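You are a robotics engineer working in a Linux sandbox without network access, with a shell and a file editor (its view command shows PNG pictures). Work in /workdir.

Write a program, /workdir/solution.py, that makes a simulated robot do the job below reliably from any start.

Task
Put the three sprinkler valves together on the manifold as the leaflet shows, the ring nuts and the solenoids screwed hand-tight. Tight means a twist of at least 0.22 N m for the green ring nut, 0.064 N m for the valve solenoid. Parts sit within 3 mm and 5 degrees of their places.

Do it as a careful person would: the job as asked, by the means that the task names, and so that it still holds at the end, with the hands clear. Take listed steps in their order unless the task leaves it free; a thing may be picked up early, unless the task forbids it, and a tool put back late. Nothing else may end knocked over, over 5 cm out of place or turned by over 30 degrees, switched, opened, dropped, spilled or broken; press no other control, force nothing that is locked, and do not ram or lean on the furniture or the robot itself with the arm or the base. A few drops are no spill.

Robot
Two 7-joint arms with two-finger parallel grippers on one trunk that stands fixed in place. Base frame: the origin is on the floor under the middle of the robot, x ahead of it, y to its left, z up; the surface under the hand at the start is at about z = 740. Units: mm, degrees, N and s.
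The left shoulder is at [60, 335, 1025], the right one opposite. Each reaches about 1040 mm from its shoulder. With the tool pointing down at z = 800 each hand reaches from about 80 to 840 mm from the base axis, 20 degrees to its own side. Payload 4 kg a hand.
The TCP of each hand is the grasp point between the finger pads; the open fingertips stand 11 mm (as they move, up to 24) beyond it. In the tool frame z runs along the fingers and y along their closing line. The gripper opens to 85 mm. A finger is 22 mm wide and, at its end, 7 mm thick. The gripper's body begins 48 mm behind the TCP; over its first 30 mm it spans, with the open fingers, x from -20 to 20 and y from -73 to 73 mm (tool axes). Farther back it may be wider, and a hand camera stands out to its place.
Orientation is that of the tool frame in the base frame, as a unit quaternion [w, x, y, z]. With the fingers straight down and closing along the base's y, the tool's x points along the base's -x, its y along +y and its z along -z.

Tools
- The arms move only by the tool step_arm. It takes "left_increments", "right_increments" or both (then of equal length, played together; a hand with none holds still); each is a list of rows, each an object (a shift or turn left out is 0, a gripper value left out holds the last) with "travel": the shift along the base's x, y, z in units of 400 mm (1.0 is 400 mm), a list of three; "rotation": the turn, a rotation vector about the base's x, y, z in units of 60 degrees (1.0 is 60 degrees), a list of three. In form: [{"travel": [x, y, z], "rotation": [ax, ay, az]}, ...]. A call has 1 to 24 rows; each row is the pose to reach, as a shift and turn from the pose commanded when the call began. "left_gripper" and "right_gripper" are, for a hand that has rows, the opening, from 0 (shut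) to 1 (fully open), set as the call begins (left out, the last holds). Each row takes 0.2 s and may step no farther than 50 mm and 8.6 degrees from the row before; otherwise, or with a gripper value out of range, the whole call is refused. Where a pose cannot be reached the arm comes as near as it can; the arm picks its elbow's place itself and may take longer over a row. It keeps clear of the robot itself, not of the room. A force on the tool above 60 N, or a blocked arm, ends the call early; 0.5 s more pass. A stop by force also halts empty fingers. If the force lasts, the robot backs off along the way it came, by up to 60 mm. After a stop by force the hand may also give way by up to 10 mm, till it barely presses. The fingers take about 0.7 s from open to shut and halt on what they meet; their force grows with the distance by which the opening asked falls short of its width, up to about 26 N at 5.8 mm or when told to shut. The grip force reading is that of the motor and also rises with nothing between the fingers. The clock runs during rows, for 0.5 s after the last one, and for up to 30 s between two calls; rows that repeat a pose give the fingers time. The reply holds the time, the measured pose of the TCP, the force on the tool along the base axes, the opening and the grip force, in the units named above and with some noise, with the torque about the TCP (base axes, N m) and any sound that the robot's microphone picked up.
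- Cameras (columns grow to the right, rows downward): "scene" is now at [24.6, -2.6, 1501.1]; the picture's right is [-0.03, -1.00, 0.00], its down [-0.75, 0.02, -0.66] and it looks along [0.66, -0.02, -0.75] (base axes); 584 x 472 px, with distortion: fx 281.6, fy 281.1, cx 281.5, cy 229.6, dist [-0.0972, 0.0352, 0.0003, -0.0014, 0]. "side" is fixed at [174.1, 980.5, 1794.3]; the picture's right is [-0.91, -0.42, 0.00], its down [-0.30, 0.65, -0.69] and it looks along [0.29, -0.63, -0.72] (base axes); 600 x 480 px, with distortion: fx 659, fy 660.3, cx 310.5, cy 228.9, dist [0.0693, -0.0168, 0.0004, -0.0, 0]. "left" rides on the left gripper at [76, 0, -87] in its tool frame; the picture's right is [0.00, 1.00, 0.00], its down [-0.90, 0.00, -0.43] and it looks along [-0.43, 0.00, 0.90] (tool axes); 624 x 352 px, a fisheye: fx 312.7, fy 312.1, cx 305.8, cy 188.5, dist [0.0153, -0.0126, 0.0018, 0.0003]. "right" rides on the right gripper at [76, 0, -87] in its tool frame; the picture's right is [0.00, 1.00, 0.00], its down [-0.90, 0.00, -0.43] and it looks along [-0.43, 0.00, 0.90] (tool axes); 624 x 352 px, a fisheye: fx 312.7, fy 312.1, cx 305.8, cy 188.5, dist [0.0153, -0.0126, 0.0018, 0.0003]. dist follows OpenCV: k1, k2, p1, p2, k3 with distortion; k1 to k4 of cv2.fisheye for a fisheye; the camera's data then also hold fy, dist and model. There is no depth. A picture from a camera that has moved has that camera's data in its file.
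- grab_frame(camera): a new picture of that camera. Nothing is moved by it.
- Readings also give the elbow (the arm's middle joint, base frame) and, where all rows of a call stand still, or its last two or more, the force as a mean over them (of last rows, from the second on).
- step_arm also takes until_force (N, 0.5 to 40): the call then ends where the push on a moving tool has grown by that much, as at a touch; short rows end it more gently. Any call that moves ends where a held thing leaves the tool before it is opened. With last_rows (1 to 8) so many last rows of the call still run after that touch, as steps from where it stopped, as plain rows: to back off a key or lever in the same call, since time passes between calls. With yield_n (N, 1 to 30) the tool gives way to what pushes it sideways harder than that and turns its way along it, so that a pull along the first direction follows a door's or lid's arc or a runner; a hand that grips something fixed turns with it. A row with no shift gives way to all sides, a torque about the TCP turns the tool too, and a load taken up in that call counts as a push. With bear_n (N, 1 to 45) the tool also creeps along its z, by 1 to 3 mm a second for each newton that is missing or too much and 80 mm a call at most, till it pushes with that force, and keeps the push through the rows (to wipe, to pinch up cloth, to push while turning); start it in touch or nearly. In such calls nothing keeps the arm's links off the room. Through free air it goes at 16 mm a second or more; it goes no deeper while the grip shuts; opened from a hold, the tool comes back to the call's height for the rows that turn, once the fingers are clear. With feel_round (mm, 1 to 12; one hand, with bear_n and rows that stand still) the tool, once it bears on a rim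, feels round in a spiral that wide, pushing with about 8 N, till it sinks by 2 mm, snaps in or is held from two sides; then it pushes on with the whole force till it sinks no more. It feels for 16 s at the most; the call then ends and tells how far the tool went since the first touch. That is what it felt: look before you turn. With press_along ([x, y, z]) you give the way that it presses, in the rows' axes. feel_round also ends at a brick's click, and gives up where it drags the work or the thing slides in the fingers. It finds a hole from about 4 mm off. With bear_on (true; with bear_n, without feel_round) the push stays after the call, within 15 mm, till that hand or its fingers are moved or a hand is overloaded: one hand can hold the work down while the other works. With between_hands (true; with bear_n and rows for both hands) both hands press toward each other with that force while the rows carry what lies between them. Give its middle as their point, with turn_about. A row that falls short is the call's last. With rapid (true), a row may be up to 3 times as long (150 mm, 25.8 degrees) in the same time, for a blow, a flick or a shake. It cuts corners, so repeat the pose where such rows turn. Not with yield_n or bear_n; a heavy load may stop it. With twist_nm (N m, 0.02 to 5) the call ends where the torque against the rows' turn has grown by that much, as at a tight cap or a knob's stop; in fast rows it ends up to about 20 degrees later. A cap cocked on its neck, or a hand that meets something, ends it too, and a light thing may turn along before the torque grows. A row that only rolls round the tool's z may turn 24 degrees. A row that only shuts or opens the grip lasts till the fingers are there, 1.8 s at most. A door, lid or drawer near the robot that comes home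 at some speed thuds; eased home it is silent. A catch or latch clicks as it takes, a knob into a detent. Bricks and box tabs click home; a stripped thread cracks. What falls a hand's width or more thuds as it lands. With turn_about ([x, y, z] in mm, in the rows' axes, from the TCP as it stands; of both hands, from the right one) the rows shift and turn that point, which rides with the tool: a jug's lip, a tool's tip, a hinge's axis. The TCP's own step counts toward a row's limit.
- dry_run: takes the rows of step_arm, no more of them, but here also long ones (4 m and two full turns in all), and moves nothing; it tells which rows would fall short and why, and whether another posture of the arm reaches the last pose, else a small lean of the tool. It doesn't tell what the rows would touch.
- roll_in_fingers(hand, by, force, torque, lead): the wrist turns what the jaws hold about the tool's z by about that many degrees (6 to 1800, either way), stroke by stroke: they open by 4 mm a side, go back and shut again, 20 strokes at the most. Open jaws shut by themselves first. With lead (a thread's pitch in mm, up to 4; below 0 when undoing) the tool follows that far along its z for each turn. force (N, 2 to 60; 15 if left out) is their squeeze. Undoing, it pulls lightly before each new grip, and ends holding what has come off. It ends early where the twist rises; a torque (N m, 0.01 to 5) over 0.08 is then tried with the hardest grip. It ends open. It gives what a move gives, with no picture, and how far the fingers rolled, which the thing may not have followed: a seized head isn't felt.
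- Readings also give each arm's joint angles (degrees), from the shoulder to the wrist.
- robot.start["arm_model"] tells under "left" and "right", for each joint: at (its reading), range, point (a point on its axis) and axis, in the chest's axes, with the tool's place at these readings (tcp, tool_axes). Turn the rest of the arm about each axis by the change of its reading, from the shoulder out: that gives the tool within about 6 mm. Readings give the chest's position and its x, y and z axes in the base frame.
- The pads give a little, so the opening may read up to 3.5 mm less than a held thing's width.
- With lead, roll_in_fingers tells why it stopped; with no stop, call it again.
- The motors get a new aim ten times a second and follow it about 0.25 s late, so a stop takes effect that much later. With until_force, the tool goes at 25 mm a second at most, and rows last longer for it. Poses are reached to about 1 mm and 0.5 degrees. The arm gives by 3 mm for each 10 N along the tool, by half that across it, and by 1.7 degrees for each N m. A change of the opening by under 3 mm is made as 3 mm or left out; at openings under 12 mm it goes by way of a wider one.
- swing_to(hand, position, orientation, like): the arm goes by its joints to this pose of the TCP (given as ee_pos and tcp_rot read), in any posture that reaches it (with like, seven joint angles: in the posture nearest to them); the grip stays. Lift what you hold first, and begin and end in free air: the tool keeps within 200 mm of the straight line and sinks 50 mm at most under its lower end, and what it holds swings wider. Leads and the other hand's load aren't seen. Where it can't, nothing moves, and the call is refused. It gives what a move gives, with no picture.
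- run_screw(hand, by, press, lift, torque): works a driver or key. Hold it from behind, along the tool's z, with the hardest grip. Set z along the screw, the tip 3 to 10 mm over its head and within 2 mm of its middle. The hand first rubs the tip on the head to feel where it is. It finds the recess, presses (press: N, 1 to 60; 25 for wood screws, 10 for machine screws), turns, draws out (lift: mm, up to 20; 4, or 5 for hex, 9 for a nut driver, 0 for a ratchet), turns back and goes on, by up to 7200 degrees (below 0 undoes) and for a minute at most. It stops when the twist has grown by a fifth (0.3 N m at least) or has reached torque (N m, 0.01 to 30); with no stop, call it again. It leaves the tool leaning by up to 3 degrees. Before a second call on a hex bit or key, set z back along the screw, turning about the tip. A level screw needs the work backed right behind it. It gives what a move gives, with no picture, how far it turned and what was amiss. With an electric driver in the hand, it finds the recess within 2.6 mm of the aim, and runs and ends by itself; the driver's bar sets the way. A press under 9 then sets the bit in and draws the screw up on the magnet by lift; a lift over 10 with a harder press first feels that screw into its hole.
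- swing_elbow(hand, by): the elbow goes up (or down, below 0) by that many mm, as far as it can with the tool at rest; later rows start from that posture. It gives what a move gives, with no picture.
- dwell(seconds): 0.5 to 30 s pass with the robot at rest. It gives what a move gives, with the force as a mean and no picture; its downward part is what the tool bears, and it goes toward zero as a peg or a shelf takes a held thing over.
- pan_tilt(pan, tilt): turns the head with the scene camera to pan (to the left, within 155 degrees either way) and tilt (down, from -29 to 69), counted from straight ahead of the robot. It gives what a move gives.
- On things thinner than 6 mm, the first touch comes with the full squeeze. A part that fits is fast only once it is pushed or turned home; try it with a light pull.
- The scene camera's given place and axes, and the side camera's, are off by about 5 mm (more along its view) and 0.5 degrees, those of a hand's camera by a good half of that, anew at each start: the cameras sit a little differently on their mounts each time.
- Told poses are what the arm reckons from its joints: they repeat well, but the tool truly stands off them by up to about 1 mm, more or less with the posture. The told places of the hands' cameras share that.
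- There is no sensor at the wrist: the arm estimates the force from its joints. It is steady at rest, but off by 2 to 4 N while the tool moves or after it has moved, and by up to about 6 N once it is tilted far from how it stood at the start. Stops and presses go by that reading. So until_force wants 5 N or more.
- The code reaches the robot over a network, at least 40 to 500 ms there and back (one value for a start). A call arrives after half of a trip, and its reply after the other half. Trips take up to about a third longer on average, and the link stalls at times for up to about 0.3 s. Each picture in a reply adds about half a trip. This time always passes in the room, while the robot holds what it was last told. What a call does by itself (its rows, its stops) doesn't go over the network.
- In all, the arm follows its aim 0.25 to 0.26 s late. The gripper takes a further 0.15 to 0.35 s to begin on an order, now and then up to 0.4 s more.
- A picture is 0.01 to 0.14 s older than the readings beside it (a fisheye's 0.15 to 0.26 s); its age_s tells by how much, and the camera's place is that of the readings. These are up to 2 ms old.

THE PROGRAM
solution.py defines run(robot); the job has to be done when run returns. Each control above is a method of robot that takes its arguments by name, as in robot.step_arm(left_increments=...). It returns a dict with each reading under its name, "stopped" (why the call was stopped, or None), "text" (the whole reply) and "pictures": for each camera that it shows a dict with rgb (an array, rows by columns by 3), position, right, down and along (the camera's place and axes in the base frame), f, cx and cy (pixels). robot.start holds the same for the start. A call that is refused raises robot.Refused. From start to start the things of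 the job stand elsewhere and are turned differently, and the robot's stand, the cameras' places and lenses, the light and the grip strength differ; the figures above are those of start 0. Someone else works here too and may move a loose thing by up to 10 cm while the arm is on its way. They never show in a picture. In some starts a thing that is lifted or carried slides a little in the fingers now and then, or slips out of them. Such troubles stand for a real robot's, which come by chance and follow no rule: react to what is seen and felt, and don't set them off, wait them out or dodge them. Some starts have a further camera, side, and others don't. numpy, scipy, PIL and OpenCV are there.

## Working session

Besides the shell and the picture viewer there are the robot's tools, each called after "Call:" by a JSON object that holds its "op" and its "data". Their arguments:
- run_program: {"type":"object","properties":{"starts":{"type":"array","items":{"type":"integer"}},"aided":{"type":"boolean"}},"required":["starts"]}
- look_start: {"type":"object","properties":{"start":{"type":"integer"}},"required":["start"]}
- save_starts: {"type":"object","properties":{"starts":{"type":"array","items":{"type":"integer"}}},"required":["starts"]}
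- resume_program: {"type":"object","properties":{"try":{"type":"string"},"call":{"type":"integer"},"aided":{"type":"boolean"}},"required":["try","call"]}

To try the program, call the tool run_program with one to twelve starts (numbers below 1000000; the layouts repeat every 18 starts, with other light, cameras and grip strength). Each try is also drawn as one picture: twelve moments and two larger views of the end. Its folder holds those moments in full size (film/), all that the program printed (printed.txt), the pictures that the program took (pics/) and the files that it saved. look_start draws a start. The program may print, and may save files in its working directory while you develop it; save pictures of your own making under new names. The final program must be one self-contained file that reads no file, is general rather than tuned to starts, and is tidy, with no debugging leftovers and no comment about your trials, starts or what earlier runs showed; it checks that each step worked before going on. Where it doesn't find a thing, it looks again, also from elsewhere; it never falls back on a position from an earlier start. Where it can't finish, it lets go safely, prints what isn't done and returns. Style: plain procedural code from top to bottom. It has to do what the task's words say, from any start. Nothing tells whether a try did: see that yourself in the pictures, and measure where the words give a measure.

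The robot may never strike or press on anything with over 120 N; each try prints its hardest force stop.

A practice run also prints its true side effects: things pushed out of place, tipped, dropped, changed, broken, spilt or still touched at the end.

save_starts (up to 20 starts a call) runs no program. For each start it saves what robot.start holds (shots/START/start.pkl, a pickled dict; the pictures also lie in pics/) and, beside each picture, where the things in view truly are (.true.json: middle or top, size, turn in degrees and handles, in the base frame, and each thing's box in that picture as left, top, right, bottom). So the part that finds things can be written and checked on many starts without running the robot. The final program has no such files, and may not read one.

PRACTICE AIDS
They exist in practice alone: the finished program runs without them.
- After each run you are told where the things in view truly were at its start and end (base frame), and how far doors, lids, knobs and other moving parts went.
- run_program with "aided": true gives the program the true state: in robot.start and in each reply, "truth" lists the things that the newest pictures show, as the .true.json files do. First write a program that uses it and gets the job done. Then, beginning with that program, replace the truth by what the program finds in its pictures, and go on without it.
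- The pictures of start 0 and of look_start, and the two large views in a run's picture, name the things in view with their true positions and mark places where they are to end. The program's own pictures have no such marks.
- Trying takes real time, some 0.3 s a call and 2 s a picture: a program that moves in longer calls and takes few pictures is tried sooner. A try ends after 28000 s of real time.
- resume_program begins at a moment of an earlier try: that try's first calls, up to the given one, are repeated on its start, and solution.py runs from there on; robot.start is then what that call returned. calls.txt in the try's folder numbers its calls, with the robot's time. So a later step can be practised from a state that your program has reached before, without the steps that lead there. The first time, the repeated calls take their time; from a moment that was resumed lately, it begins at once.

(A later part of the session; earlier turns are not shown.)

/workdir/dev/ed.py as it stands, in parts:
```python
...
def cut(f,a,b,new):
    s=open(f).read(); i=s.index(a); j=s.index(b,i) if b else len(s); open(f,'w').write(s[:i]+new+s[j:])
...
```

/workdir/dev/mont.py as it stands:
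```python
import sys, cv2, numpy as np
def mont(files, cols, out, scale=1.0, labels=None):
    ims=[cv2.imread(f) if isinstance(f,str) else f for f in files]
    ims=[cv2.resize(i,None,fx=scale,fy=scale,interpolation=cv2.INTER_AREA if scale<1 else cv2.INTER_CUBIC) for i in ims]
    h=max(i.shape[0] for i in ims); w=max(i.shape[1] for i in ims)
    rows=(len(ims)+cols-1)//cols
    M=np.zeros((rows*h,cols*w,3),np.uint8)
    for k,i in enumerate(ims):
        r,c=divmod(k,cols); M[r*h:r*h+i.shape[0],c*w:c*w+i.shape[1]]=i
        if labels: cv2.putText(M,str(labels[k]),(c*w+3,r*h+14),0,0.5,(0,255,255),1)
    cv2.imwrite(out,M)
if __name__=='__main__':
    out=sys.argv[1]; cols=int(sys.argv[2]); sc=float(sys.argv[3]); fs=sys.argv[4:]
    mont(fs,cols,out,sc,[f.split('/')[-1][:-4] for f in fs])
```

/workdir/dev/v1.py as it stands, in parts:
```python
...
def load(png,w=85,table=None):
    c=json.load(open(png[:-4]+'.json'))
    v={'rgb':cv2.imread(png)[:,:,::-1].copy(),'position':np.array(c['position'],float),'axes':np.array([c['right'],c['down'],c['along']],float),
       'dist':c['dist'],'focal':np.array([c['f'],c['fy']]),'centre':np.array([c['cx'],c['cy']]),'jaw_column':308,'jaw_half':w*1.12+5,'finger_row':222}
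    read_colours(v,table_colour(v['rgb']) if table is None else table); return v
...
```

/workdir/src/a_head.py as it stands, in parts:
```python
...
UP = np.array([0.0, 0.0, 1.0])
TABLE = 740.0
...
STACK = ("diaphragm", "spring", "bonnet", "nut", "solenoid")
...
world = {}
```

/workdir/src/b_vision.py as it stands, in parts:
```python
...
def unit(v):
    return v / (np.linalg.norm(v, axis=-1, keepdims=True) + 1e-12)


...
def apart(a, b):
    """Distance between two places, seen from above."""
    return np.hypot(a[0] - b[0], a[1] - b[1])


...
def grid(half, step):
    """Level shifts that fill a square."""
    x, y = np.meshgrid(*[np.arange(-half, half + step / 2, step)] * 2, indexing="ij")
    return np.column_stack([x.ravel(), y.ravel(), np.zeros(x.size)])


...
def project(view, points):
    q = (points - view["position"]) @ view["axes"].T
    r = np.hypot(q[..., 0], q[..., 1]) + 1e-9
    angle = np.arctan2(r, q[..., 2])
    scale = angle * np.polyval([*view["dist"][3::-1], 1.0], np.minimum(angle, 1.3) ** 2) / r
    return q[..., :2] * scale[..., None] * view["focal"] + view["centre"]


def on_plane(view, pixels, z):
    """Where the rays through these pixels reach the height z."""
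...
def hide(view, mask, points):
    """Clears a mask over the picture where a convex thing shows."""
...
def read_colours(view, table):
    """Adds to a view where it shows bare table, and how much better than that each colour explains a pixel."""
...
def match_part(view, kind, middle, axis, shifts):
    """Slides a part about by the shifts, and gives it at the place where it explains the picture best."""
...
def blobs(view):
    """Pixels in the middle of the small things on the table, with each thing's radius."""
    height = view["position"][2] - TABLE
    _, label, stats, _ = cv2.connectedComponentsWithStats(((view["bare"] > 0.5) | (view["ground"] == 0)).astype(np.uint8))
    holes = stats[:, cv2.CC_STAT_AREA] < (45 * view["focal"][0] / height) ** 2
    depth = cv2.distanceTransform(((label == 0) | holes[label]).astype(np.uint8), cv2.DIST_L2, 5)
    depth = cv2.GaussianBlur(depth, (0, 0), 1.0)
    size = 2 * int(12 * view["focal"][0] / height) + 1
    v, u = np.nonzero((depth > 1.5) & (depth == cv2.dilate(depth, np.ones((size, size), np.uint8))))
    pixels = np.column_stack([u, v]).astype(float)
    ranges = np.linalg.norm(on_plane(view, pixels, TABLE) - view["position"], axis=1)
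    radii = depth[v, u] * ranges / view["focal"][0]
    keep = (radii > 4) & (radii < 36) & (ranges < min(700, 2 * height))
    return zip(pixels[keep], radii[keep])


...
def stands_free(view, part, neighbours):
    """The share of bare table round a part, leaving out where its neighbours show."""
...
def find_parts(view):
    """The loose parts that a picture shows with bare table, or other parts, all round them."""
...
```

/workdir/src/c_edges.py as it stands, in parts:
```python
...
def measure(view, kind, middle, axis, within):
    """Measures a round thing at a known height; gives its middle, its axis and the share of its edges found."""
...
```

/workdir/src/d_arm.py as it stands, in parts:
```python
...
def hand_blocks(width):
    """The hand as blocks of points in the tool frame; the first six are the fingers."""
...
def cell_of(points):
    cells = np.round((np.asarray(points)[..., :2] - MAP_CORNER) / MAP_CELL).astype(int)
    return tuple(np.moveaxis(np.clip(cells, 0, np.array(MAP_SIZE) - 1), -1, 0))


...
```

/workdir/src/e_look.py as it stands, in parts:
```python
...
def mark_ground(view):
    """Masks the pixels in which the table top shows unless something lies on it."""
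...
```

```bash
cd /workdir; cat src/e_look.py src/g_build.py src/y_dbg.py src/z_run.py; cat dev/off.py dev/lg.sh dev/build.sh dev/ed.py
```

```text
# ---------------------------------------------------------------- looking

def look(hand):
    """A picture from a hand's camera, with its colours read and the fingers masked."""
    reply = world["robot"].grab_frame(camera=hand)
    world["truth"] = reply.get("truth")  #dbg
    picture = reply["pictures"][hand]
    view = {"rgb": np.asarray(picture["rgb"]), "position": np.array(picture["position"], float),
            "axes": np.array([picture["right"], picture["down"], picture["along"]], float), "dist": list(picture["dist"]),
            "focal": np.array([picture["f"], picture["fy"]]), "centre": np.array([picture["cx"], picture["cy"]])}
    view = remounted(view, world["mount"].get(hand, np.zeros(6)))
    view["open"] = np.pad(np.ones(np.array(view["rgb"].shape[:2]) - 6, np.float32), 3)
    position, frame = tool(hand)
    for points in hand_blocks(round(opening(hand)))[:6]:
        hide(view, "open", position + points @ frame.T)
    if hand not in world["table colour"]:
        world["table colour"][hand] = table_colour(view["rgb"])
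    read_colours(view, world["table colour"][hand])
    keep_view(hand, view)  #dbg
    return view


def mark_ground(view):
    """Masks the pixels in which the table top shows unless something lies on it."""
    rows, columns = np.indices(view["open"].shape)
    cells = cell_of(on_plane(view, np.dstack([columns, rows]), TABLE))
    view["ground"] = view["open"] * (grown(~world["top"], 6) == 0)[cells]
    for points in fixtures():
        hide(view, "ground", points)


def note_parts(view):
    """Brings the list of loose parts up to date with a picture; gives those that it shows."""
    def gone(part):
        there = match_part(view, part["kind"], part["at"], part["axis"], grid(0, 1))
        return there["shown"] > 0.9 and there["bare"] > 0.85 and there["range"] < 1.2 * max(part["range"], 400)

    mark_ground(view)
    found = [part for part in find_parts(view) if world["room"][cell_of(part["at"])] < TABLE + 60]
    world["parts"] = [part for part in world["parts"] if not gone(part)]
    for part in found:
        near = [known for known in world["parts"] if apart(known["at"], part["at"]) < 26]
        if all(part["range"] < max(1.1 * known["range"], 260) for known in near):
            world["parts"] = [known for known in world["parts"] if apart(known["at"], part["at"]) >= 26] + [part]
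    return found


def note_table(views, covered):
    """Adds the bare table in these views, and what lies under the things in 'covered', to the map of the room."""
    for view in views:
        pixels = project(view, map_places())
        steep = unit(view["position"] - map_places())[..., 2] > 0.45
        world["bare"] |= steep & in_sight(view, pixels) & (sample(view["bare"], pixels) > 0.75)
    for points in covered:
        world["bare"] |= grown(footprint(points), 14) > 0
    world["room"], world["top"] = room_heights()


def survey(round_number):
    """Looks over the whole table with both hands, from other angles in each round."""
    views, skew = [], (0, 35, -35)[round_number % 3]
    if "room" in world:
        park("left")
    stations = {"right": ((380, -220, 0), (620, -170, -22)),
                "left": ((400, 130, 0), (600, 130, -22), (620, 440, -22), (400, 470, 0))}
    for hand, places in stations.items():
        for x, y, tilt in places:
            travel(hand, np.array([x, y, 1060, facing(hand, (x, y), 180 + skew), tilt]), 85)
            views.append(look(hand))
        if hand == "right":
            park(hand)
    for name, turn in (("manifold", 360), ("holder", 180)):
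        rough = find_fixture(views, name, (550, 100), 480, 6, range(0, turn, 5))
        best = find_fixture(views, name, rough["at"], 200, 2, rough["yaw"] + np.arange(-5, 5.1))
        log("fixture", name, rough, best)  #dbg
        if best["fit"] > 0.5:
            world[name] = best
        elif name not in world:
            raise RuntimeError(f"the {name} was not found")
    note_table(views, fixtures())
    for view in views:
        note_parts(view)
    note_table([], [hull_points(part["kind"], part["at"], part["axis"]) for part in world["parts"]])
    log_parts()  #dbg


def overlook(hand, place, height, roll):
    """A clear pose from which a hand's camera has a place in the upper middle of its picture."""
    heights, points = grown(height_map(hand), 10), hand_points(opening(hand), world["held"])
    poses = [np.array([*(place + tool_frame(yaw, tilt) @ [0.27 * (back + 87) - 76, 0, -back]), yaw, tilt])
             for back in (height, height + 40) for yaw in (facing(hand, place, roll), facing(hand, place, 180))
             for tilt in (0, -10, 10, -20, 20, -30)]
    clear = [pose for pose in poses if headroom(heights, points, pose) > 10]
    if not clear:
        raise RuntimeError("no room to look")
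    return next((pose for pose in clear if can_reach(hand, pose)), pulled_in(hand, clear[0]))


def look_around(hand, place):
    """Looks from high up for parts that have moved away from a place."""
    travel(hand, overlook(hand, at_height(place, TABLE), 270, 180), 85)
    note_parts(look(hand))
    log_parts()  #dbg


def measure_holder(views, error=None):
    """Measures the holder by its edges; given a first guess of it, also how the camera sits on its mount."""
    def place(values, view):
        seen = view if error is None else remounted(view, values[3:])
        return seen, at_height(values, HOLDER_TOP), turned(values[2])

    start = [*world["holder"]["at"][:2], world["holder"]["yaw"], *([] if error is None else error)]
    values, share = fit_edges("holder", views, place, start, (12, 9, 6, 4, 3, 2, 2))
    log("holder", values, share)  #dbg
    if share < 0.45:
        raise RuntimeError("the holder is not where it was seen")
    world["holder"] = {"at": at_height(values, 0), "yaw": values[2]}
    return values[3:]


def calibrate(hand):
    """Finds how a hand's camera really sits, from pictures of the holder at several rolls of the wrist."""
    views, middle = [], on_fixture("holder", 0, 0, HOLDER_TOP)
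    for roll, height in ((180, 220), (120, 120), (50, 170), (235, 130), (305, 170)):
        travel(hand, overlook(hand, middle, height, roll), 85)
        views.append(look(hand))
    world["holder"] = find_fixture(views, "holder", middle, 230, 2, world["holder"]["yaw"] + np.arange(-30, 30.1, 1.5))
    world["mount"][hand] = measure_holder(views, np.zeros(6))


def guide(valve):
    """What a valve shows to centre its next part on."""
    return ("valve", "diaphragm", "valve", "bonnet", "bonnet", "solenoid")[world["built"][valve]]


def measure_on_valve(view, valve, kind, within):
    """Measures something seated in a valve; gives its middle, or None if it isn't there."""
    middle, _, share = measure(view, kind, valve_place(valve, SEAT[kind] + length(kind) / 2), UP, within)
    log("on valve", valve, kind, middle, middle - valve_place(valve, middle[2]), "share", share)  #dbg
    return middle if share > 0.3 else None


def locate_manifold(hand):
    """Measures where the manifold stands, from one picture of all of it."""
    roll = (world["manifold"]["yaw"] + 90 - facing(hand, valve_place(1, 0), 0) - 90) % 180 + 90
    travel(hand, overlook(hand, on_fixture("manifold", 0, 10, TABLE + 50), 210, roll))
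    view = look(hand)
    rough = find_fixture([view], "manifold", world["manifold"]["at"], 280, 2, world["manifold"]["yaw"] + np.arange(-30, 30.1, 1.5))
    log("manifold", rough)  #dbg
    if rough["fit"] < 0.5:
        raise RuntimeError("the manifold is not where it was seen")
    world["manifold"] = rough
    found = {valve: measure_on_valve(view, valve, guide(valve), 8) for valve in range(3)}
    found = {valve: at_height(middle, 0) for valve, middle in found.items() if middle is not None}
    if len(found) > 1:
        first, last = min(found), max(found)
        row = (found[last] - found[first]) / (last - first)
        if abs(np.linalg.norm(row) - VALVE_PITCH) < 2.5:
            world["manifold"] = {"at": found[first] + (1 - first) * row, "yaw": bearing(row)}


def measure_held(view):
    """Measures how the held part lies in the fingers, and hides it in the view."""
    held = world["held"]
    position, frame = tool(held["hand"])
    middle, axis = position + frame @ held["at"], frame @ held["axis"]
    shift, strength = best_shift(view, held["kind"], middle, frame_along(axis, frame[:, 1]), np.arange(-8, 10, 0.4)[:, None] * frame[:, 2])
    log("held", held["kind"], "shift", shift @ frame[:, 2], strength, truth_held())  #dbg
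    hide(view, "open", hull_points(held["kind"], middle, axis))


# ---------------------------------------------------------------- building

def put_on(valve):
    """Sets the held part on its valve, by sight and then by touch."""
    held = world["held"]
    hand, kind = held["hand"], held["kind"]
    height = SEAT[kind] + length(kind) / 2 + (THREAD[kind]["depth"] if kind in THREAD else 0)
    top = max(SEAT[below] + length(below) for below in ("valve",) + STACK[:world["built"][valve]])
    entry = top - height + length(kind) / 2
    for nudge in nudges():
        maps, points, ways = margin_maps(height_map(hand)), hand_points(opening(hand), held), []
        for yaw in range(0, 360, 15):
            pose = holding_pose(held, valve_place(valve, height + entry + 22) + 40 * heading(yaw), yaw)
            if can_reach(hand, pose) and can_reach(hand, holding_pose(held, valve_place(valve, height), yaw)):
                ways.append((crowding(maps, points, pose) + awkwardness(hand, pose), yaw, pose))
        if not ways or not np.isfinite(min(ways)[0]):
            raise RuntimeError("no way to the valve")
        _, yaw, pose = min(ways)
        travel(hand, pose)
        view = look(hand)
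        measure_held(view)
        middle = measure_on_valve(view, valve, guide(valve), 10)
        if middle is None:
            locate_manifold(hand)
            continue
        world["manifold"]["at"] = world["manifold"]["at"] + middle - valve_place(valve, middle[2])
        if lower_into(at_height(middle, height) + nudge, yaw, entry):
            return
    raise RuntimeError(f"the {kind} does not go into its place")


def check_seat(hand, valve, kind):
    """Looks at a part that was let go on a valve; gives its middle."""
    roll = np.clip(posture(hand, pose_of(hand))[3], 90, 290)
    travel(hand, overlook(hand, valve_place(valve, SEAT[kind] + length(kind)), 70, roll))
    return measure_on_valve(look(hand), valve, kind, 8)


def run_down(hand, kind):
    """Turns a threaded part most of the way down its thread, and lets go of it."""
    thread = THREAD[kind]
    world["held"] = None
    reply = command("roll_in_fingers", hand=hand, by=360 * thread["depth"] / thread["pitch"] - 120, force=15,
                    torque=0.15, lead=thread["pitch"])
    log("rolled", pose_of(hand), reading(hand, "joint angles"), reply["stopped"], notes())  #dbg
    lift(hand, 30)


def twist(hand, kind, pace):
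    """Turns what the hand grips clockwise, bearing down so that the manifold stays put; tells whether it met a stop."""
    rows = [{"travel": [0, 0, 0], "rotation": [0, 0, -k * pace / 60]} for k in range(1, 25)]
    before = pose_of(hand)[3]  #dbg
    stopped = step(hand, rows, bear_n=12, twist_nm=THREAD[kind]["twist"])["stopped"] or ""
    log("twist", kind, wrapped(before - pose_of(hand)[3]), "z", pose_of(hand)[2], reading(hand, "ft_torque"), stopped[:60])  #dbg
    return "torque" in stopped


def tighten(hand, kind, middle):
    """Turns a threaded part home; tells whether it has resisted two twists in a row."""
    part = {"kind": kind, "at": middle, "axis": UP}
    pose, stops = grasp(part, facing(hand, middle, 310), 0)["pose"], 0
    for _ in range(3):
        travel(hand, shifted(pose, 25 * UP), GRIP[kind][2])
        if feel(hand, pose) > 2.5:
            return False
        set_grip(hand, 0)
        step(hand, still_rows(4), bear_n=12)
        while stops < 2 and posture(hand, pose_of(hand))[3] > 70:
            stops = stops + 1 if twist(hand, kind, 0.6 if stops else 1.8) else 0
        step(hand, [{"travel": [0, 0, (0 if stops else 3.5) / 400], "rotation": [0, 0, 0]}] * 2)
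        set_grip(hand, GRIP[kind][2])
        lift(hand, 30)
        if stops == 2:
            return True
    return False


def build(kind, valve):
    """One step of the leaflet for one valve."""
    hand = world["worker"] = "left" if apart(valve_place(valve, 0), SHOULDER["left"]) < 695 else "right"
    if hand not in world["mount"]:
        make_ready(hand)
        locate_manifold(hand)
    fetch(kind)
    put_on(valve)
    if kind in THREAD:
        run_down(hand, kind)
    else:
        let_go(GRIP[kind][2])
    world["built"][valve] += 1
    middle = check_seat(hand, valve, kind)
    if kind in THREAD:
        log("TIGHT", tighten(hand, kind, valve_place(valve, SEAT[kind] + length(kind) / 2)))
        locate_manifold(hand)


import pickle, os  #dbg
np.set_printoptions(precision=1, suppress=True, linewidth=220)  #dbg
def fmt(a):  #dbg
    if isinstance(a, (float, np.floating)): return f"{a:.2f}"  #dbg
    if isinstance(a, dict): return "{" + ", ".join(f"{k}: {fmt(v)}" for k, v in a.items()) + "}"  #dbg
    if isinstance(a, (tuple, list)): return "(" + ", ".join(fmt(v) for v in a) + ")"  #dbg
    if isinstance(a, np.ndarray) and a.ndim == 1 and len(a) and abs(a).max() < 12: return np.array2string(a, precision=2)  #dbg
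    return str(a)  #dbg
def log(*a):  #dbg
    with open("log.txt", "a") as f: print(f"{world['reply']['clock']:.0f}", *[fmt(x) for x in a], file=f)  #dbg
def notes():  #dbg
    r = world["reply"]  #dbg
    return " | ".join(l for l in r["text"].split("\n") if l and not l.startswith(("left_", "right_", "chest", "head", "clock", "left joints allow", "right joints allow", "stopped")))[:300]  #dbg
def log_parts():  #dbg
    for p in sorted(world["parts"], key=lambda p: p["kind"]): log("  part", p["kind"], p["at"], round(bearing(p["axis"])), round(p["axis"][2], 2), "like", p["likeness"], "range", round(p["range"]))  #dbg
def keep_view(hand, view):  #dbg
    world["nview"] = n = world.get("nview", 0) + 1  #dbg
    d = {k: view[k] for k in ("position", "axes", "dist", "focal", "centre")}  #dbg
    d.update(png=cv2.imencode(".png", view["rgb"][..., ::-1])[1], hand=hand, tool=tool(hand), width=float(reading(hand, "grip_width")), table=world["table colour"][hand], mount=world["mount"].get(hand))  #dbg
    d["truth"] = world.get("truth")  #dbg
    d["world"] = {k: world.get(k) for k in ("manifold", "holder", "parts", "held", "built")}  #dbg
    pickle.dump(d, open(f"view{n:03d}.pkl", "wb")); log("VIEW", n, hand)  #dbg
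def keep_world(name):  #dbg
    pickle.dump({k: v for k, v in world.items() if k != "robot"}, open(name + ".pkl", "wb"))  #dbg
def truth_near(kind, at):  #dbg
    T = [t for t in world.get("truth") or [] if t["name"].endswith(kind)]  #dbg
    if not T: return ""  #dbg
    t = min(T, key=lambda t: np.linalg.norm(t["centre"] - at))  #dbg
    return f"TRUTH d={fmt(np.array(t['centre']) - at)} tilt {t['tilt']}"  #dbg
def truth_held():  #dbg
    h = world["held"]; p, f = tool(h["hand"])  #dbg
    T = [t for t in world.get("truth") or [] if t["name"].endswith(h["kind"])]  #dbg
    if not T: return ""  #dbg
    t = min(T, key=lambda t: np.linalg.norm(t["centre"] - p))  #dbg
    return f"TRUTH in tool d={fmt((np.array(t['centre']) - p) @ f - h['at'])} tilt {t['tilt']}"  #dbg


def run(robot):
    world.clear()
    world.update({"robot": robot, "reply": robot.start, "mount": {}, "table colour": {}, "parts": [], "held": None,
                  "built": [0, 0, 0], "bare": np.zeros(MAP_SIZE, bool), "surveys": 0, "failed": []})
    survey(0)
    steps = [(kind, 0) for kind in STACK] + [(kind, valve) for kind in STACK for valve in (1, 2)]
    for kind, valve in steps:
        for _ in range(4):
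            try:
                log("=====", kind, valve)  #dbg
                build(kind, valve)
                break
            except RuntimeError as trouble:
                log("TROUBLE", trouble); print("trouble", kind, valve, trouble)  #dbg
                keep_world(f"world_{world.get('nview')}")  #dbg
                if world["held"]:
                    set_down()
        else:
            break
    park("left")
    park("right")
    print("built", world["built"])
import sys,glob,pickle,time,json; sys.path.insert(0,'/workdir/dev')
from mont import mont
_src=''.join(open(f).read() for f in sorted(glob.glob('/workdir/src/*.py')))
exec(compile(_src,'sol','exec'))
def log(*a): print(*[fmt(x) for x in a])
def view_of(run,n,setworld=False):
    d=pickle.load(open(glob.glob(f'/workdir/runs/{run}*/view{n:03d}.pkl')[0],'rb'))
    v=dict(d); v['rgb']=cv2.imdecode(d['png'],1)[...,::-1].copy()
    v['open']=np.pad(np.ones(np.array(v['rgb'].shape[:2])-6,np.float32),3)
    for p in hand_blocks(int(round(d['width'])))[:6]: hide(v,"open",d['tool'][0]+p@d['tool'][1].T)
    read_colours(v,d['table'])
    if setworld: world.update(d['world'])
    return v
def pic(v,gamma=0.75,mask=True):
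    im=(255*(v['rgb'][...,::-1]/255.)**gamma).astype('uint8').copy()
    if mask: cv2.drawContours(im,cv2.findContours((v['open']>0).astype('uint8'),cv2.RETR_LIST,cv2.CHAIN_APPROX_NONE)[0],-1,(255,0,255),1)
    return im
def drawn(v,kind,middle,axis=UP,s=3,h=60,gamma=0.6,frame=None,im=None,col=(255,255,0)):
    P,U,N=edges_in_view(v,kind,middle,frame_along(axis,heading(45)) if frame is None else frame); c=project(v,middle)
    M=np.array([[s,0,h*s-c[0]*s],[0,s,h*s-c[1]*s]])
    im=cv2.warpAffine((255*(v['rgb'][...,::-1]/255.)**gamma).astype('uint8'),M,(int(2*h*s),int(2*h*s)),flags=cv2.INTER_CUBIC)
    for u in U: cv2.circle(im,tuple(int(k) for k in np.round(M@[*u,1])),0 if s<3 else 1,col,-1)
    return im
def mapim(H,parts=()):
    im=cv2.applyColorMap(np.clip((H-740)**.5*14,0,255).astype('uint8'),cv2.COLORMAP_TURBO)
    im[~world['top']]//=2
    return np.ascontiguousarray(im[::-1,::-1])
# lg.sh RUN FROM TO : condensed log between sim times
awk -v a=${2:-0} -v b=${3:-99999} '$1+0>=a && $1+0<=b' /workdir/runs/$1/log.txt | grep -v "${4:-^[0-9]* step\|  part}" | cut -c1-${5:-180}
#!/bin/bash
# build.sh [final]: joins src/*.py into solution.py; "final" drops the debugging lines
cd /workdir
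if [ "$1" = final ]; then cat $(ls src/*.py | grep -v y_dbg) | grep -v '#dbg$' > solution.py; else cat src/*.py > solution.py; fi
python3 -c "import ast;ast.parse(open('/workdir/solution.py').read())" && wc -l solution.py
def sub(f,old,new,count=1):
    s=open(f).read(); assert old in s,(f,old); open(f,'w').write(s.replace(old,new) if count==0 else s.replace(old,new,count))
def cut(f,a,b,new):
    s=open(f).read(); i=s.index(a); j=s.index(b,i) if b else len(s); open(f,'w').write(s[:i]+new+s[j:])
A,B,C,D,E,F,G,Y,Z=['/workdir/src/'+n+'.py' for n in 'a_head b_vision c_edges d_arm e_look f_job g_build y_dbg z_run'.split()]
```

```bash
cd /workdir; cat src/f_job.py
```

```text
# ---------------------------------------------------------------- planning a grip

def standing(part):
    return part["axis"][2] > 0.99


def in_holder(part):
    return part["kind"] == "solenoid" and standing(part)


def grasp(part, yaw, tilt, offset=0, slack=20):
    """A way to take a part: the hand's pose, the width that it will hold, and the opening that it comes with."""
    frame, (width, tips, _) = tool_frame(yaw, tilt), GRIP[part["kind"]]
    lean = abs(np.sin(np.radians(tilt)))
    if standing(part):
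        point, overlap = part["at"] + (tips + 5 + 7 * lean - length(part["kind"]) / 2) * UP, 5
    elif abs(frame[:, 1] @ part["axis"]) > 0.7:
        point, overlap, width = part["at"], 7.7, length(part["kind"])
    else:
        point, overlap = part["at"] + 3.5 * part["axis"], 7.7 - 3 * lean
    position = point + offset * heading(yaw) - (finger_tip(width) - overlap) * frame[:, 2]
    return {"pose": np.array([*position, yaw, tilt]), "width": width, "opening": width + slack}


def margin_maps(heights):
    return [grown(heights, margin) for margin in (2, 6, 10, 16)]


def crowding(maps, points, pose):
    """0 where a hand has ample room, more as it has less, and infinite where it doesn't fit."""
    return (np.inf, 8, 3, 1, 0)[sum(headroom(heights, points, pose) > 0 for heights in maps)]


def awkwardness(hand, pose):
    """A small cost for a wrist that is rolled far from its middle or from where it is."""
    roll, now = posture(hand, pose)[3], posture(hand, pose_of(hand))[3]
    return (abs(roll - 180) / 150) ** 3 + abs(roll - now) / 300


def grasp_options(part, useful):
    """Grips as (cost, yaw, tilt, offset): those that bring a part on, or those that only serve to shift it."""
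    if standing(part):
        tilts = (0,) if useful else (0, -12, 12, -22, 22, -32)
        return [(abs(tilt) / 8, yaw, tilt, 0) for tilt in tilts for yaw in range(0, 360, 15)]
    stub = bearing(-part["axis"])
    if useful:
        return [(0, stub, 25, 0), (0.3, stub, 33, 0), (1, stub, 40, 0), (0.5, stub + 180, -45, 0), (0.5, stub + 180, -38, 0)]
    across = [(abs(tilt) / 12 + abs(offset) / 4, stub + turn, tilt, offset * np.cos(np.radians(turn)))
              for turn in (0, 180) for tilt in (0, -15, 15, -30, 28, -42) for offset in (0, -9, 7, 14)]
    return across + [(2 + abs(tilt) / 8, stub + turn, tilt, offset)
                     for turn in (90, 270) for tilt in (0, -20, 20) for offset in (0, -4, 4)]


def grasps(hand, part, maps, useful):
    """The grips on a part that a hand can reach and has room for, each with its cost, the best first."""
    ways = []
    for cost, yaw, tilt, offset in grasp_options(part, useful):
        pose = grasp(part, yaw, tilt, offset)["pose"]
        if can_reach(hand, pose):
            cost += awkwardness(hand, pose) + 6 * sum(np.abs(pose - failed).max() < 6 for failed in world["failed"])
            for extra, slack in ((0, 20), (1, 13), (3, 7)):
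                way = grasp(part, yaw, tilt, offset, slack)
                ways.append({**way, "cost": cost + extra + crowding(maps, hand_points(way["opening"]), pose)})
    return sorted((way for way in ways if np.isfinite(way["cost"])), key=lambda way: way["cost"])


def gripped(part, pose):
    """How a part lies in a hand that shuts on it in this pose."""
    frame = tool_frame(*pose[3:])
    axis = part["axis"] @ frame
    return {"kind": part["kind"], "at": (part["at"] - pose[:3]) @ frame * [1, 0, 1], "tilt": pose[4],
            "axis": unit(axis * ([0, 1, 0] if abs(axis[1]) > 0.7 else [1, 0, 1]))}


def holding_pose(held, middle, yaw, tilt=None):
    """The pose that has a held part's middle at a place; with no tilt given, the part is upright there."""
    tilt = np.degrees(np.arctan2(-held["axis"][0], -held["axis"][2])) if tilt is None else tilt
    return np.array([*(middle - tool_frame(yaw, tilt) @ held["at"]), yaw, tilt])


def hole_place(hole):
    """The middle of a solenoid that stands in a hole of the holder."""
    return on_fixture("holder", hole, 0, HOLDER_TOP - SHAPES["solenoid"][0][1] + length("solenoid") / 2)


def holder_ways(hand, held, maps):
    """The ways to stand a solenoid in a free hole that the worker can reach, as (cost, hole, yaw), the best first."""
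    ways = []
    for hole in HOLES:
        part = {"kind": "solenoid", "at": hole_place(hole), "axis": UP}
        if all(apart(known["at"], part["at"]) > 25 for known in world["parts"]) and grasps(world["worker"], part, maps, True):
            for yaw in range(0, 360, 10):
                pose = holding_pose(held, part["at"], yaw)
                if can_reach(hand, pose) and can_reach(hand, shifted(pose, 35 * UP)):
                    _, twist, bend, roll, _ = posture(hand, pose)
                    strain = twist / 90 + abs(bend - 60) / 40 + (abs(roll - 180) / 130) ** 3
                    ways.append((crowding(maps, hand_points(GRIP["solenoid"][2]), shifted(pose, -3 * UP)) + strain, hole, yaw))
    return [way for way in sorted(ways) if np.isfinite(way[0])]


def holder_costs(maps):
    """For each hand and lean of its grip on a lying solenoid: how much harder than the easiest it is to stand it up."""
    part, costs = {"kind": "solenoid", "at": np.zeros(3), "axis": heading(0)}, {}
    for hand in SHOULDER:
        for _, yaw, tilt, _ in grasp_options(part, True):
            ways = holder_ways(hand, gripped(part, grasp(part, yaw, tilt)["pose"]), maps[hand])
            costs[hand, tilt] = ways[0][0] if ways else np.inf
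    return {key: cost - min(*costs.values(), 20) for key, cost in costs.items()}


def useful_grasps(hand, part, maps, onward):
    """The grips that bring a part to its valve, or a lying solenoid into the holder, the best first."""
    if standing(part):
        return grasps(hand, part, maps, True) if hand == world["worker"] else []
    ways = [{**way, "cost": way["cost"] + onward[hand, way["pose"][4]]} for way in grasps(hand, part, maps, True)]
    return sorted((way for way in ways if np.isfinite(way["cost"])), key=lambda way: way["cost"])


def plans(part, hands):
    """The ways for these hands to take a part, each marked with whether it brings the part on, the best first."""
    ways, maps = [], {hand: margin_maps(height_map(hand, part)) for hand in SHOULDER}
    onward = None if standing(part) else holder_costs(maps)
    for hand in hands:
        extra = 20 * max(0.0, 0.45 - part["likeness"]) - 20 * in_holder(part) + (hand != world["worker"])
        for useful, found in ((True, useful_grasps(hand, part, maps[hand], onward)), (False, grasps(hand, part, maps[hand], False))):
            ways += [{**way, "cost": way["cost"] + extra + 12 * (not useful), "hand": hand, "part": part, "useful": useful}
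                     for way in found[:1]]
    return sorted(ways, key=lambda way: way["cost"])


def choose(kind):
    """The easiest way to take a part of this kind, or None."""
    ways = [way for part in world["parts"] if part["kind"] == kind for way in plans(part, SHOULDER)]
    return min(ways, key=lambda way: way["cost"], default=None)


# ---------------------------------------------------------------- taking and setting down

def forget(part):
    world["parts"] = [known for known in world["parts"] if known is not part]


def find_again(view, part):
    """The part, freshly measured in a close picture; None if it has gone from its place."""
    if not in_holder(part):
        near = [found for found in note_parts(view) if found["kind"] == part["kind"] and apart(found["at"], part["at"]) < 26]
        if not near:
            return None
        part = near[0]
    middle, axis, share = measure(view, part["kind"], part["at"], part["axis"], 6 if in_holder(part) else 2.5)
    log("measured", part["kind"], middle, "coarse", part["at"] - middle, bearing(axis), "share", share, "like", part["likeness"], truth_near(part["kind"], middle))  #dbg
    if share > 0.25:
        part.update({"at": middle, "axis": axis})
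    elif in_holder(part):
        return None
    return part


def take(way):
    """Looks closely at a part and takes it; tells whether the grip is one that brings it on."""
    hand, kind = way["hand"], way["part"]["kind"]
    travel(hand, overlook(hand, way["part"]["at"], 85, posture(hand, straightened(way["pose"]))[3]), way["opening"])
    part = find_again(look(hand), way["part"])
    if part is None:
        forget(way["part"])
        look_around(hand, way["part"]["at"])
        raise RuntimeError(f"the {kind} is not where it was seen")
    ways = plans(part, [hand])
    if not ways:
        raise RuntimeError(f"no room for the fingers at the {kind}")
    way = ways[0]
    log("GRASP", kind, hand, way["pose"], way["useful"], "cost", way["cost"], "opening", way["opening"])  #dbg
    travel(hand, pulled_in(hand, shifted(way["pose"], 42 * UP)), way["opening"])
    if feel(hand, way["pose"]) > 2.5:
        world["failed"].append(way["pose"])
        lift(hand, 30)
        raise RuntimeError(f"the fingers met something on their way to the {kind}")
    set_grip(hand, 0)
    if abs(opening(hand) - way["width"]) > 2.5:
        set_grip(hand, way["opening"])
        lift(hand, 30)
        raise RuntimeError(f"the fingers missed the {kind}")
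    forget(part)
    world["held"] = {**gripped(part, pose_of(hand)), "hand": hand, "width": opening(hand), "height": part["at"][2]}
    lift(hand, 30)
    return way["useful"]


def let_go(width):
    """Opens the hand and lifts it clear; gives the part as it was left."""
    held, world["held"] = world["held"], None
    position, frame = tool(held["hand"])
    set_grip(held["hand"], width)
    lift(held["hand"], 30)
    return {"kind": held["kind"], "at": position + frame @ held["at"], "axis": frame @ held["axis"], "likeness": 1.0, "range": 200.0}


def free_spots(hand, kind):
    """Places on the table with room for a part, the roomy and near ones first."""
    clear = (world["top"] & (height_map(hand) <= TABLE)).astype(np.uint8)
    room, spots = cv2.distanceTransform(clear, cv2.DIST_L2, 5)[::12, ::12] * MAP_CELL, map_places()[::12, ::12]
    cost = np.linalg.norm(spots - tool(hand)[0], axis=-1) - 5 * np.minimum(room, 90)
    free = room > radius(kind) + 22
    return spots[free][np.argsort(cost[free])]


def set_down():
    """Sets the held part, as it lay, on a free spot of the table from which it can be brought on."""
    held = world["held"]
    hand, kind = held["hand"], held["kind"]
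    maps, points = {side: margin_maps(height_map(side)) for side in SHOULDER}, hand_points(held["width"] + 16)
    onward = holder_costs(maps) if kind == "solenoid" else None
    for spot in free_spots(hand, kind):
        middle = at_height(spot, held["height"])
        poses = [holding_pose(held, middle, yaw, held["tilt"]) for yaw in range(0, 360, 30)]
        poses = [pose for pose in poses if can_reach(hand, pose) and crowding(maps[hand], points, pose) == 0]
        for pose in sorted(poses, key=lambda pose: awkwardness(hand, pose))[:None if onward else 1]:
            part = {"kind": kind, "at": middle, "axis": tool_frame(*pose[3:]) @ held["axis"]}
            above = pulled_in(hand, shifted(pose, 20 * UP))
            easy = any(way["cost"] < 2 for side in SHOULDER for way in useful_grasps(side, part, maps[side], onward))
            if easy and plan_route(hand, above, 0):
                travel(hand, above)
                feel(hand, shifted(pose, -4 * UP))
                world["parts"].append({**let_go(held["width"] + 16), **part})
                return
    raise RuntimeError(f"no free spot for the {kind}")


def lower_into(middle, yaw, entry):
    """Lowers the held part upright to a place from 'entry' above it; tells whether it came to rest there."""
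    hand, pose = world["held"]["hand"], holding_pose(world["held"], middle, yaw)
    slide(hand, shifted(pose, (entry + 13) * UP))
    slide(hand, shifted(pose, (entry + 4) * UP), 3)
    short = feel(hand, shifted(pose, -4 * UP)) - 4
    log("lowered", middle, "short", short, "lateral", (tool(hand)[0] - pose[:3])[:2])  #dbg
    if abs(short) > 2.2:
        slide(hand, shifted(pose, (entry + 13) * UP), 6)
    return abs(short) <= 2.2


def nudges():
    """Where to aim beside a measured hole, go by go."""
    return [np.zeros(3)] * 2 + [1.1 * heading(angle) for angle in (0, 180, 90, 270)]


def stand_in_holder():
    """Stands the held solenoid in the holder, so that it can be taken from above."""
    held = world["held"]
    hand = held["hand"]
    for _, hole, yaw in holder_ways(hand, held, margin_maps(height_map(hand)))[:12]:
        if plan_route(hand, holding_pose(held, hole_place(hole) + 35 * UP, yaw), 0):
            break
    else:
        raise RuntimeError("no way to stand the solenoid in the holder")
    log("holder way", hand, hole, yaw, held["tilt"], posture(hand, holding_pose(held, hole_place(hole), yaw)))  #dbg
    for nudge in nudges():
        travel(hand, holding_pose(held, hole_place(hole) + 35 * UP, yaw))
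        view = look(hand)
        measure_held(view)
        measure_holder([view])
        if lower_into(hole_place(hole) + 1.5 * nudge, yaw, SHAPES["solenoid"][0][1]):
            world["parts"].append({**let_go(GRIP["solenoid"][2]), "at": hole_place(hole), "axis": UP})
            return
    raise RuntimeError("the solenoid does not go into the holder")


def make_ready(hand):
    """Gets the other hand out of the way, and this one's camera measured."""
    park(other(hand))
    if hand not in world["mount"]:
        calibrate(hand)


def fetch(kind):
    """Gets a part of this kind upright into the worker's hand."""
    for _ in range(5):
        way = choose(kind)
        if way is None:
            world["surveys"] += 1
            survey(world["surveys"])
            way = choose(kind)
        if way is None:
            raise RuntimeError(f"no {kind} within reach")
        log("CHOICE", kind, way["part"]["at"], way["hand"], way["pose"], way["useful"], way["cost"])  #dbg
        make_ready(way["hand"])
        if not take(way):
            set_down()
        elif standing(way["part"]):
            return
        else:
            stand_in_holder()
    raise RuntimeError(f"the {kind} could not be brought to hand")
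```

```bash
cd /workdir; for s in 1 6 8 15; do echo == $s; grep -n -B4 "spring is not" runs/017_start$s/log.txt | grep -v "  part" | cut -c1-150 | head -12; grep -B25 "spring is not" runs/017_start$s/log.txt | grep "CHOICE\|VIEW" | cut -c1-150| head -12; done
```

```text
== 1
92:124 TROUBLE the spring is not where it was seen
--
112:135 TROUBLE the spring is not where it was seen
--
132:146 TROUBLE the spring is not where it was seen
--
153:159 TROUBLE the spring is not where it was seen
114 VIEW 15 left
114 CHOICE spring [623.5 431.8 749. ] left [623.5 431.8 772.4 210.    0. ] True 0.05
120 VIEW 16 left
124 VIEW 17 left
124 CHOICE spring [617.1 267.5 749. ] left [617.1 267.5 772.4 150.    0. ] True 0.08
130 VIEW 18 left
135 VIEW 19 left
135 CHOICE spring [618.1 433.7 749. ] left [618.1 433.7 772.4 180.    0. ] True 0.03
142 VIEW 20 left
146 VIEW 21 left
146 CHOICE spring [347.8 585.1 749. ] left [347.8 585.1 772.4 225.    0. ] True 0.27
155 VIEW 22 left
== 6
92:128 TROUBLE the spring is not where it was seen
--
112:140 TROUBLE the spring is not where it was seen
--
132:154 TROUBLE the spring is not where it was seen
--
378:687 TROUBLE the spring is not where it was seen
--
390:697 TROUBLE the spring is not where it was seen
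--
428:751 TROUBLE the spring is not where it was seen
--
117 VIEW 15 left
117 CHOICE spring [693.4 466.2 749. ] left [693.4 466.2 772.4 195.    0. ] True 0.00
124 VIEW 16 left
128 VIEW 17 left
128 CHOICE spring [454.7 601.9 749. ] left [454.7 601.9 772.4 210.    0. ] True 0.01
136 VIEW 18 left
140 VIEW 19 left
140 CHOICE spring [725.8 509.2 749. ] left [725.8 509.2 772.4 195.    0. ] True 0.00
149 VIEW 20 left
154 VIEW 21 left
663 VIEW 43 left
678 VIEW 44 left
== 8
354:717 TROUBLE the spring is not where it was seen
--
369:729 TROUBLE the spring is not where it was seen
--
383:738 TROUBLE the spring is not where it was seen
--
396:748 TROUBLE the spring is not where it was seen
693 VIEW 43 left
707 VIEW 44 left
707 CHOICE spring [737.9 386.1 749. ] left [737.9 386.1 772.4 180.    0. ] True 0.02
713 VIEW 45 left
717 VIEW 46 left
717 CHOICE spring [471.8 246.4 749. ] left [471.8 246.4 772.4 135.    0. ] True 0.12
724 VIEW 47 left
729 VIEW 48 left
729 CHOICE spring [473.1 245.  749. ] left [473.1 245.  772.4 135.    0. ] True 1.12
734 VIEW 49 left
738 VIEW 50 left
738 CHOICE spring [472.5 245.8 749. ] left [472.5 245.8 772.4 135.    0. ] True 0.67
== 15
95:142 TROUBLE the spring is not where it was seen
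--
453:1011 TROUBLE the spring is not where it was seen
131 VIEW 15 left
131 CHOICE spring [422.1 545.3 749. ] left [422.1 545.3 772.4 225.    0. ] True 0.02
137 VIEW 16 left
142 VIEW 17 left
979 VIEW 52 left
996 VIEW 53 left
996 CHOICE spring [421.3 543.6 749. ] left [421.3 543.6 772.4 225.    0. ] True 0.03
1006 VIEW 54 left
1011 VIEW 55 left
```

```bash
cd /workdir; cat > dev/t1.py <<'E'
exec(open('/workdir/dev/off.py').read())
ims=[]
for run,n in [('017_start1/',16),('017_start1/',18),('017_start1/',22),('017_start6',16),('017_start6',18),('017_start6',20),('017_start8',45),('017_start8',47),('017_start15',16),('017_start15',54)]:
    run=run.rstrip('/')
    d=pickle.load(open(f'/workdir/runs/{run}/view{n:03d}.pkl','rb'))
    v=dict(d); v['rgb']=cv2.imdecode(d['png'],1)[...,::-1].copy()
    v['open']=np.pad(np.ones(np.array(v['rgb'].shape[:2])-6,np.float32),3)
    for p in hand_blocks(int(round(d['width'])))[:6]: hide(v,"open",d['tool'][0]+p@d['tool'][1].T)
    read_colours(v,d['table']); v['ground']=v['open']
    T=[t for t in d['truth'] if t['name'].endswith('spring')]
    t=min(T,key=lambda t:np.linalg.norm(t['centre']-d['tool'][0]))
    c=np.array(t['centre'])
    m=match_part(v,'spring',c,UP,grid(3,.75))
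    bl=[(np.round(on_plane(v,p,749)-c)[:2],round(r,1)) for p,r in blobs(v) if apart(on_plane(v,p,749),c)<30]
    print(run,n,c,t['tilt'],'like',round(m['likeness'],2),'shown',m['shown'],'bare',round(m['bare'],2),'free',round(stands_free(v,m,[]),2),bl,[(p['kind'],round(p['likeness'],2)) for p in find_parts(v) if apart(p['at'],c)<30], measure(v,'spring',c,UP,2.5)[2], d['table'])
    u=project(v,c); M=np.array([[3,0,150-u[0]*3],[0,3,150-u[1]*3]])
    ims.append(cv2.warpAffine(v['rgb'][...,::-1],M,(300,300),flags=cv2.INTER_CUBIC))
mont(ims,5,'dev/m1.png',1)
E
python3 dev/t1.py
```

```text
017_start1 16 [621. 433. 749.] 0 like 0.48 shown 1.0 bare 0.43 free 1.0 [] [] 0.5886524822695035 [149.2  89.3  80.8]
017_start1 18 [615. 270. 749.] 0 like 0.67 shown 1.0 bare 0.34 free 1.0 [] [] 0.5460992907801419 [149.2  89.3  80.8]
017_start1 22 [350. 586. 749.] 0 like 0.58 shown 1.0 bare 0.38 free 1.0 [] [] 0.48226950354609927 [149.2  89.3  80.8]
017_start6 16 [698. 461. 749.] 0 like 0.61 shown 1.0 bare 0.39 free 1.0 [] [] 0.7163120567375887 [157.1  92.6  76.5]
017_start6 18 [460. 600. 749.] 0 like 0.45 shown 1.0 bare 0.43 free 1.0 [] [] 0.6714285714285714 [157.1  92.6  76.5]
017_start6 20 [725. 503. 749.] 0 like 0.33 shown 1.0 bare 0.46 free 1.0 [] [] 0.6382978723404256 [157.1  92.6  76.5]
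017_start8 45 [738. 385. 749.] 0 like 0.51 shown 1.0 bare 0.42 free 1.0 [] [] 0.5035460992907801 [128.   76.2  74.4]
017_start8 47 [474. 245. 749.] 0 like 0.78 shown 1.0 bare 0.31 free 1.0 [] [] 0.5531914893617021 [128.   76.2  74.4]
017_start15 16 [421. 543. 749.] 0 like 0.73 shown 1.0 bare 0.36 free 1.0 [] [] 0.6170212765957447 [145.9  91.2  86.8]
017_start15 54 [421. 543. 749.] 0 like 0.59 shown 1.0 bare 0.4 free 1.0 [] [] 0.6928571428571428 [145.9  91.2  86.8]
```

View /workdir/dev/m1.png

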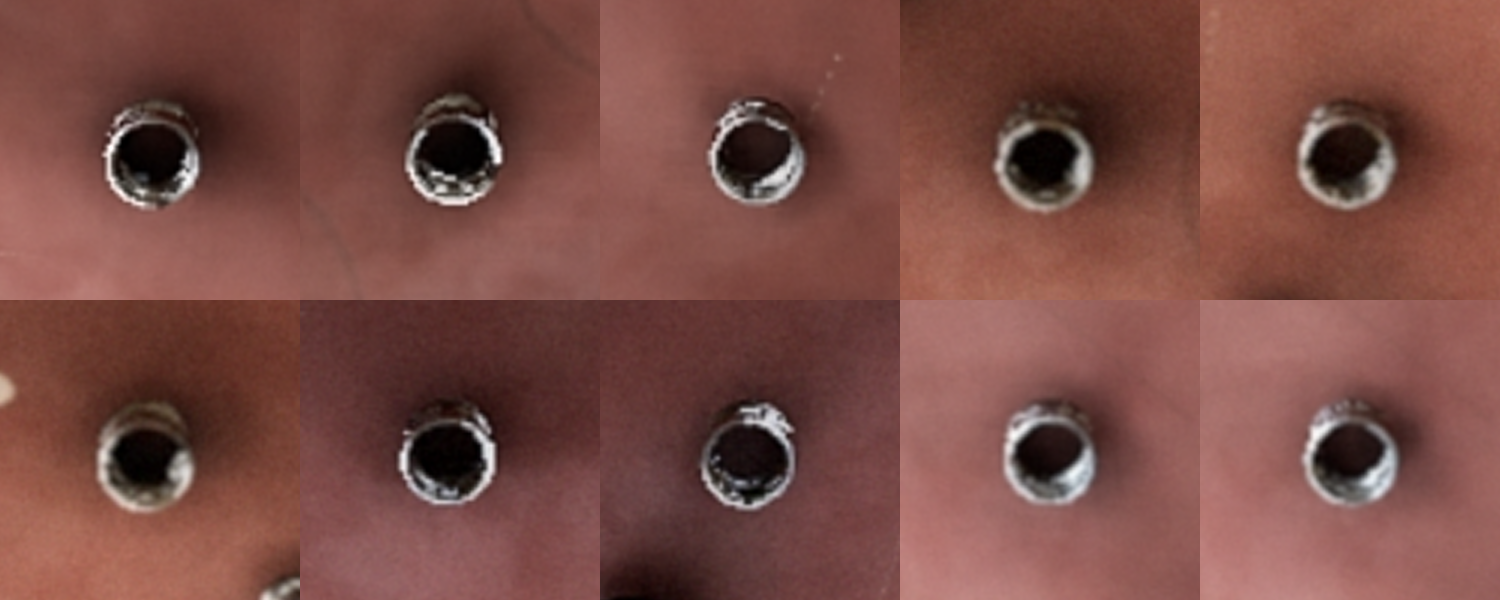

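```bash
cd /workdir; cat > dev/recall.py <<'E'
exec(open('/workdir/dev/off.py').read())
import os, collections
def load(f):
    d=pickle.load(open(f,'rb'))
    v=dict(d); v['rgb']=cv2.imdecode(d['png'],1)[...,::-1].copy()
    v['open']=np.pad(np.ones(np.array(v['rgb'].shape[:2])-6,np.float32),3)
    for p in hand_blocks(int(round(d['width'])))[:6]: hide(v,"open",d['tool'][0]+p@d['tool'][1].T)
    read_colours(v,d['table']); return v
if __name__=='__main__':
  stat=collections.defaultdict(lambda:[0,0]); false=0
  for run in sys.argv[2:]:
    W=sorted(glob.glob(f'/workdir/runs/{run}/world_*.pkl'))
    if not W: continue
    world.clear(); world.update(pickle.load(open(W[0],'rb')))
    for f in sorted(glob.glob(f'/workdir/runs/{run}/view*.pkl')):
        v=load(f)
        if v['world']['held'] or not v['truth']: continue
        if v['world']['manifold']: world.update(v['world'])
        mark_ground(v); P=find_parts(v)
        for t in v['truth']:
            kind=t['name'].split()[-1]; c=np.array(t['centre'],float)
            if kind not in STACK or c[2]>760: continue
            m=match_part(v,kind,c,UP,grid(0,1))
            if m['shown']<0.95 or m['range']>450 or unit(v['position']-c)[2]<0.6: continue
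            ok=any(p['kind']==kind and apart(p['at'],c)<12 for p in P); key=(kind,m['range']<260)
            stat[key][0]+=ok; stat[key][1]+=1
            if not ok and sys.argv[1]=='v': print('miss',f[-24:],kind,c,round(m['range']),[(p['kind'],round(p['likeness'],2)) for p in P if apart(p['at'],c)<30])
        for p in P:
            if world["room"][cell_of(p["at"])] < TABLE + 60 and not any(t['name'].endswith(p['kind']) and apart(t['centre'],p['at'])<20 for t in v['truth']):
                false+=1
                if sys.argv[1]=='v': print('FALSE',f[-24:],p['kind'],p['at'],round(p['likeness'],2),round(p['range']),[t['name'] for t in v['truth'] if apart(t['centre'],p['at'])<40])
  print(sorted(stat.items()),false)
E
time python3 dev/recall.py q 017_start1 017_start6 017_start8 017_start15
python3 - <<'E'
exec(open('/workdir/dev/ed.py').read())
cut(B,'    _, label, stats, _ = cv2.connectedComponentsWithStats(((view["bare"] > 0.5)','    size = 2 * int(12','''    seam = round(1.5 * view["focal"][0] / height)
    bare = cv2.erode(((view["bare"] > 0.5) | (view["ground"] == 0)).astype(np.uint8), np.ones((2 * seam + 1, 2 * seam + 1), np.uint8))
    _, label, stats, _ = cv2.connectedComponentsWithStats(bare, connectivity=4)
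    holes = stats[:, cv2.CC_STAT_AREA] < (45 * view["focal"][0] / height) ** 2
    depth = cv2.distanceTransform(((label == 0) | holes[label]).astype(np.uint8), cv2.DIST_L2, 5)
    depth = cv2.GaussianBlur(depth, (0, 0), 1.0) - seam
''')
E
time python3 dev/recall.py v 017_start1 017_start6 017_start8 017_start15 | tail -40
```

```text
[(('bonnet', np.False_), [50, 50]), (('bonnet', np.True_), [10, 10]), (('diaphragm', np.False_), [62, 62]), (('diaphragm', np.True_), [22, 22]), (('nut', np.False_), [31, 31]), (('nut', np.True_), [13, 13]), (('solenoid', np.False_), [60, 61]), (('solenoid', np.True_), [25, 25]), (('spring', np.False_), [63, 99]), (('spring', np.True_), [22, 44])] 3
miss s/017_start1/view004.pkl spring [615. 270. 749.] 449 []
miss s/017_start1/view005.pkl spring [621. 433. 749.] 423 []
miss s/017_start1/view006.pkl spring [350. 586. 749.] 426 []
miss s/017_start1/view017.pkl spring [621. 433. 749.] 364 []
miss s/017_start1/view020.pkl spring [621. 433. 749.] 180 []
miss s/017_start1/view021.pkl spring [621. 433. 749.] 362 []
miss s/017_start1/view023.pkl spring [350. 586. 749.] 362 []
miss s/017_start6/view005.pkl spring [725. 503. 749.] 430 []
miss s/017_start6/view005.pkl spring [698. 461. 749.] 423 []
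FALSE s/017_start6/view005.pkl spring [560.8   7.1 749. ] 1.02 616 ['valve bonnet']
miss s/017_start6/view006.pkl spring [460. 600. 749.] 411 []
miss s/017_start6/view016.pkl spring [698. 461. 749.] 177 []
miss s/017_start6/view017.pkl spring [725. 503. 749.] 361 []
miss s/017_start6/view017.pkl spring [698. 461. 749.] 361 []
miss s/017_start6/view018.pkl spring [460. 600. 749.] 178 []
miss s/017_start6/view019.pkl spring [460. 600. 749.] 360 []
miss s/017_start6/view021.pkl spring [725. 503. 749.] 361 []
miss s/017_start6/view021.pkl spring [698. 461. 749.] 369 []
miss s/017_start6/view045.pkl spring [725. 503. 749.] 179 []
miss s/017_start6/view046.pkl spring [725. 503. 749.] 361 []
miss s/017_start6/view046.pkl spring [698. 461. 749.] 369 []
miss s/017_start6/view047.pkl spring [725. 503. 749.] 176 []
miss s/017_start6/view048.pkl spring [725. 503. 749.] 361 []
miss s/017_start6/view048.pkl spring [698. 461. 749.] 361 []
miss s/017_start6/view053.pkl spring [698. 461. 749.] 424 []
miss s/017_start6/view056.pkl spring [725. 503. 749.] 361 []
miss s/017_start6/view056.pkl spring [698. 461. 749.] 362 []
miss s/017_start6/view058.pkl spring [725. 503. 749.] 361 []
miss s/017_start6/view058.pkl spring [698. 461. 749.] 367 []
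miss s/017_start8/view005.pkl spring [575. 428. 749.] 429 []
FALSE s/017_start8/view027.pkl spring [ 432.6 -221.4  749. ] 1.26 236 ['valve bonnet']
miss s/017_start8/view046.pkl spring [738. 385. 749.] 364 []
miss s/017_start8/view052.pkl spring [474. 245. 749.] 364 []
miss /017_start15/view006.pkl spring [421. 543. 749.] 404 []
miss /017_start15/view015.pkl spring [269. 279. 749.] 316 []
miss /017_start15/view017.pkl spring [421. 543. 749.] 365 []
miss /017_start15/view055.pkl spring [421. 543. 749.] 364 []
miss /017_start15/view065.pkl spring [421. 543. 749.] 403 []
miss /017_start15/view071.pkl spring [421. 543. 749.] 415 []
[(('bonnet', np.False_), [50, 50]), (('bonnet', np.True_), [10, 10]), (('diaphragm', np.False_), [62, 62]), (('diaphragm', np.True_), [22, 22]), (('nut', np.False_), [31, 31]), (('nut', np.True_), [13, 13]), (('solenoid', np.False_), [61, 61]), (('solenoid', np.True_), [25, 25]), (('spring', np.False_), [67, 99]), (('spring', np.True_), [39, 44])] 2
real	0m51.571s
user	0m51.280s
sys	0m0.396s

real	0m52.889s
user	0m52.723s
sys	0m0.468s
```

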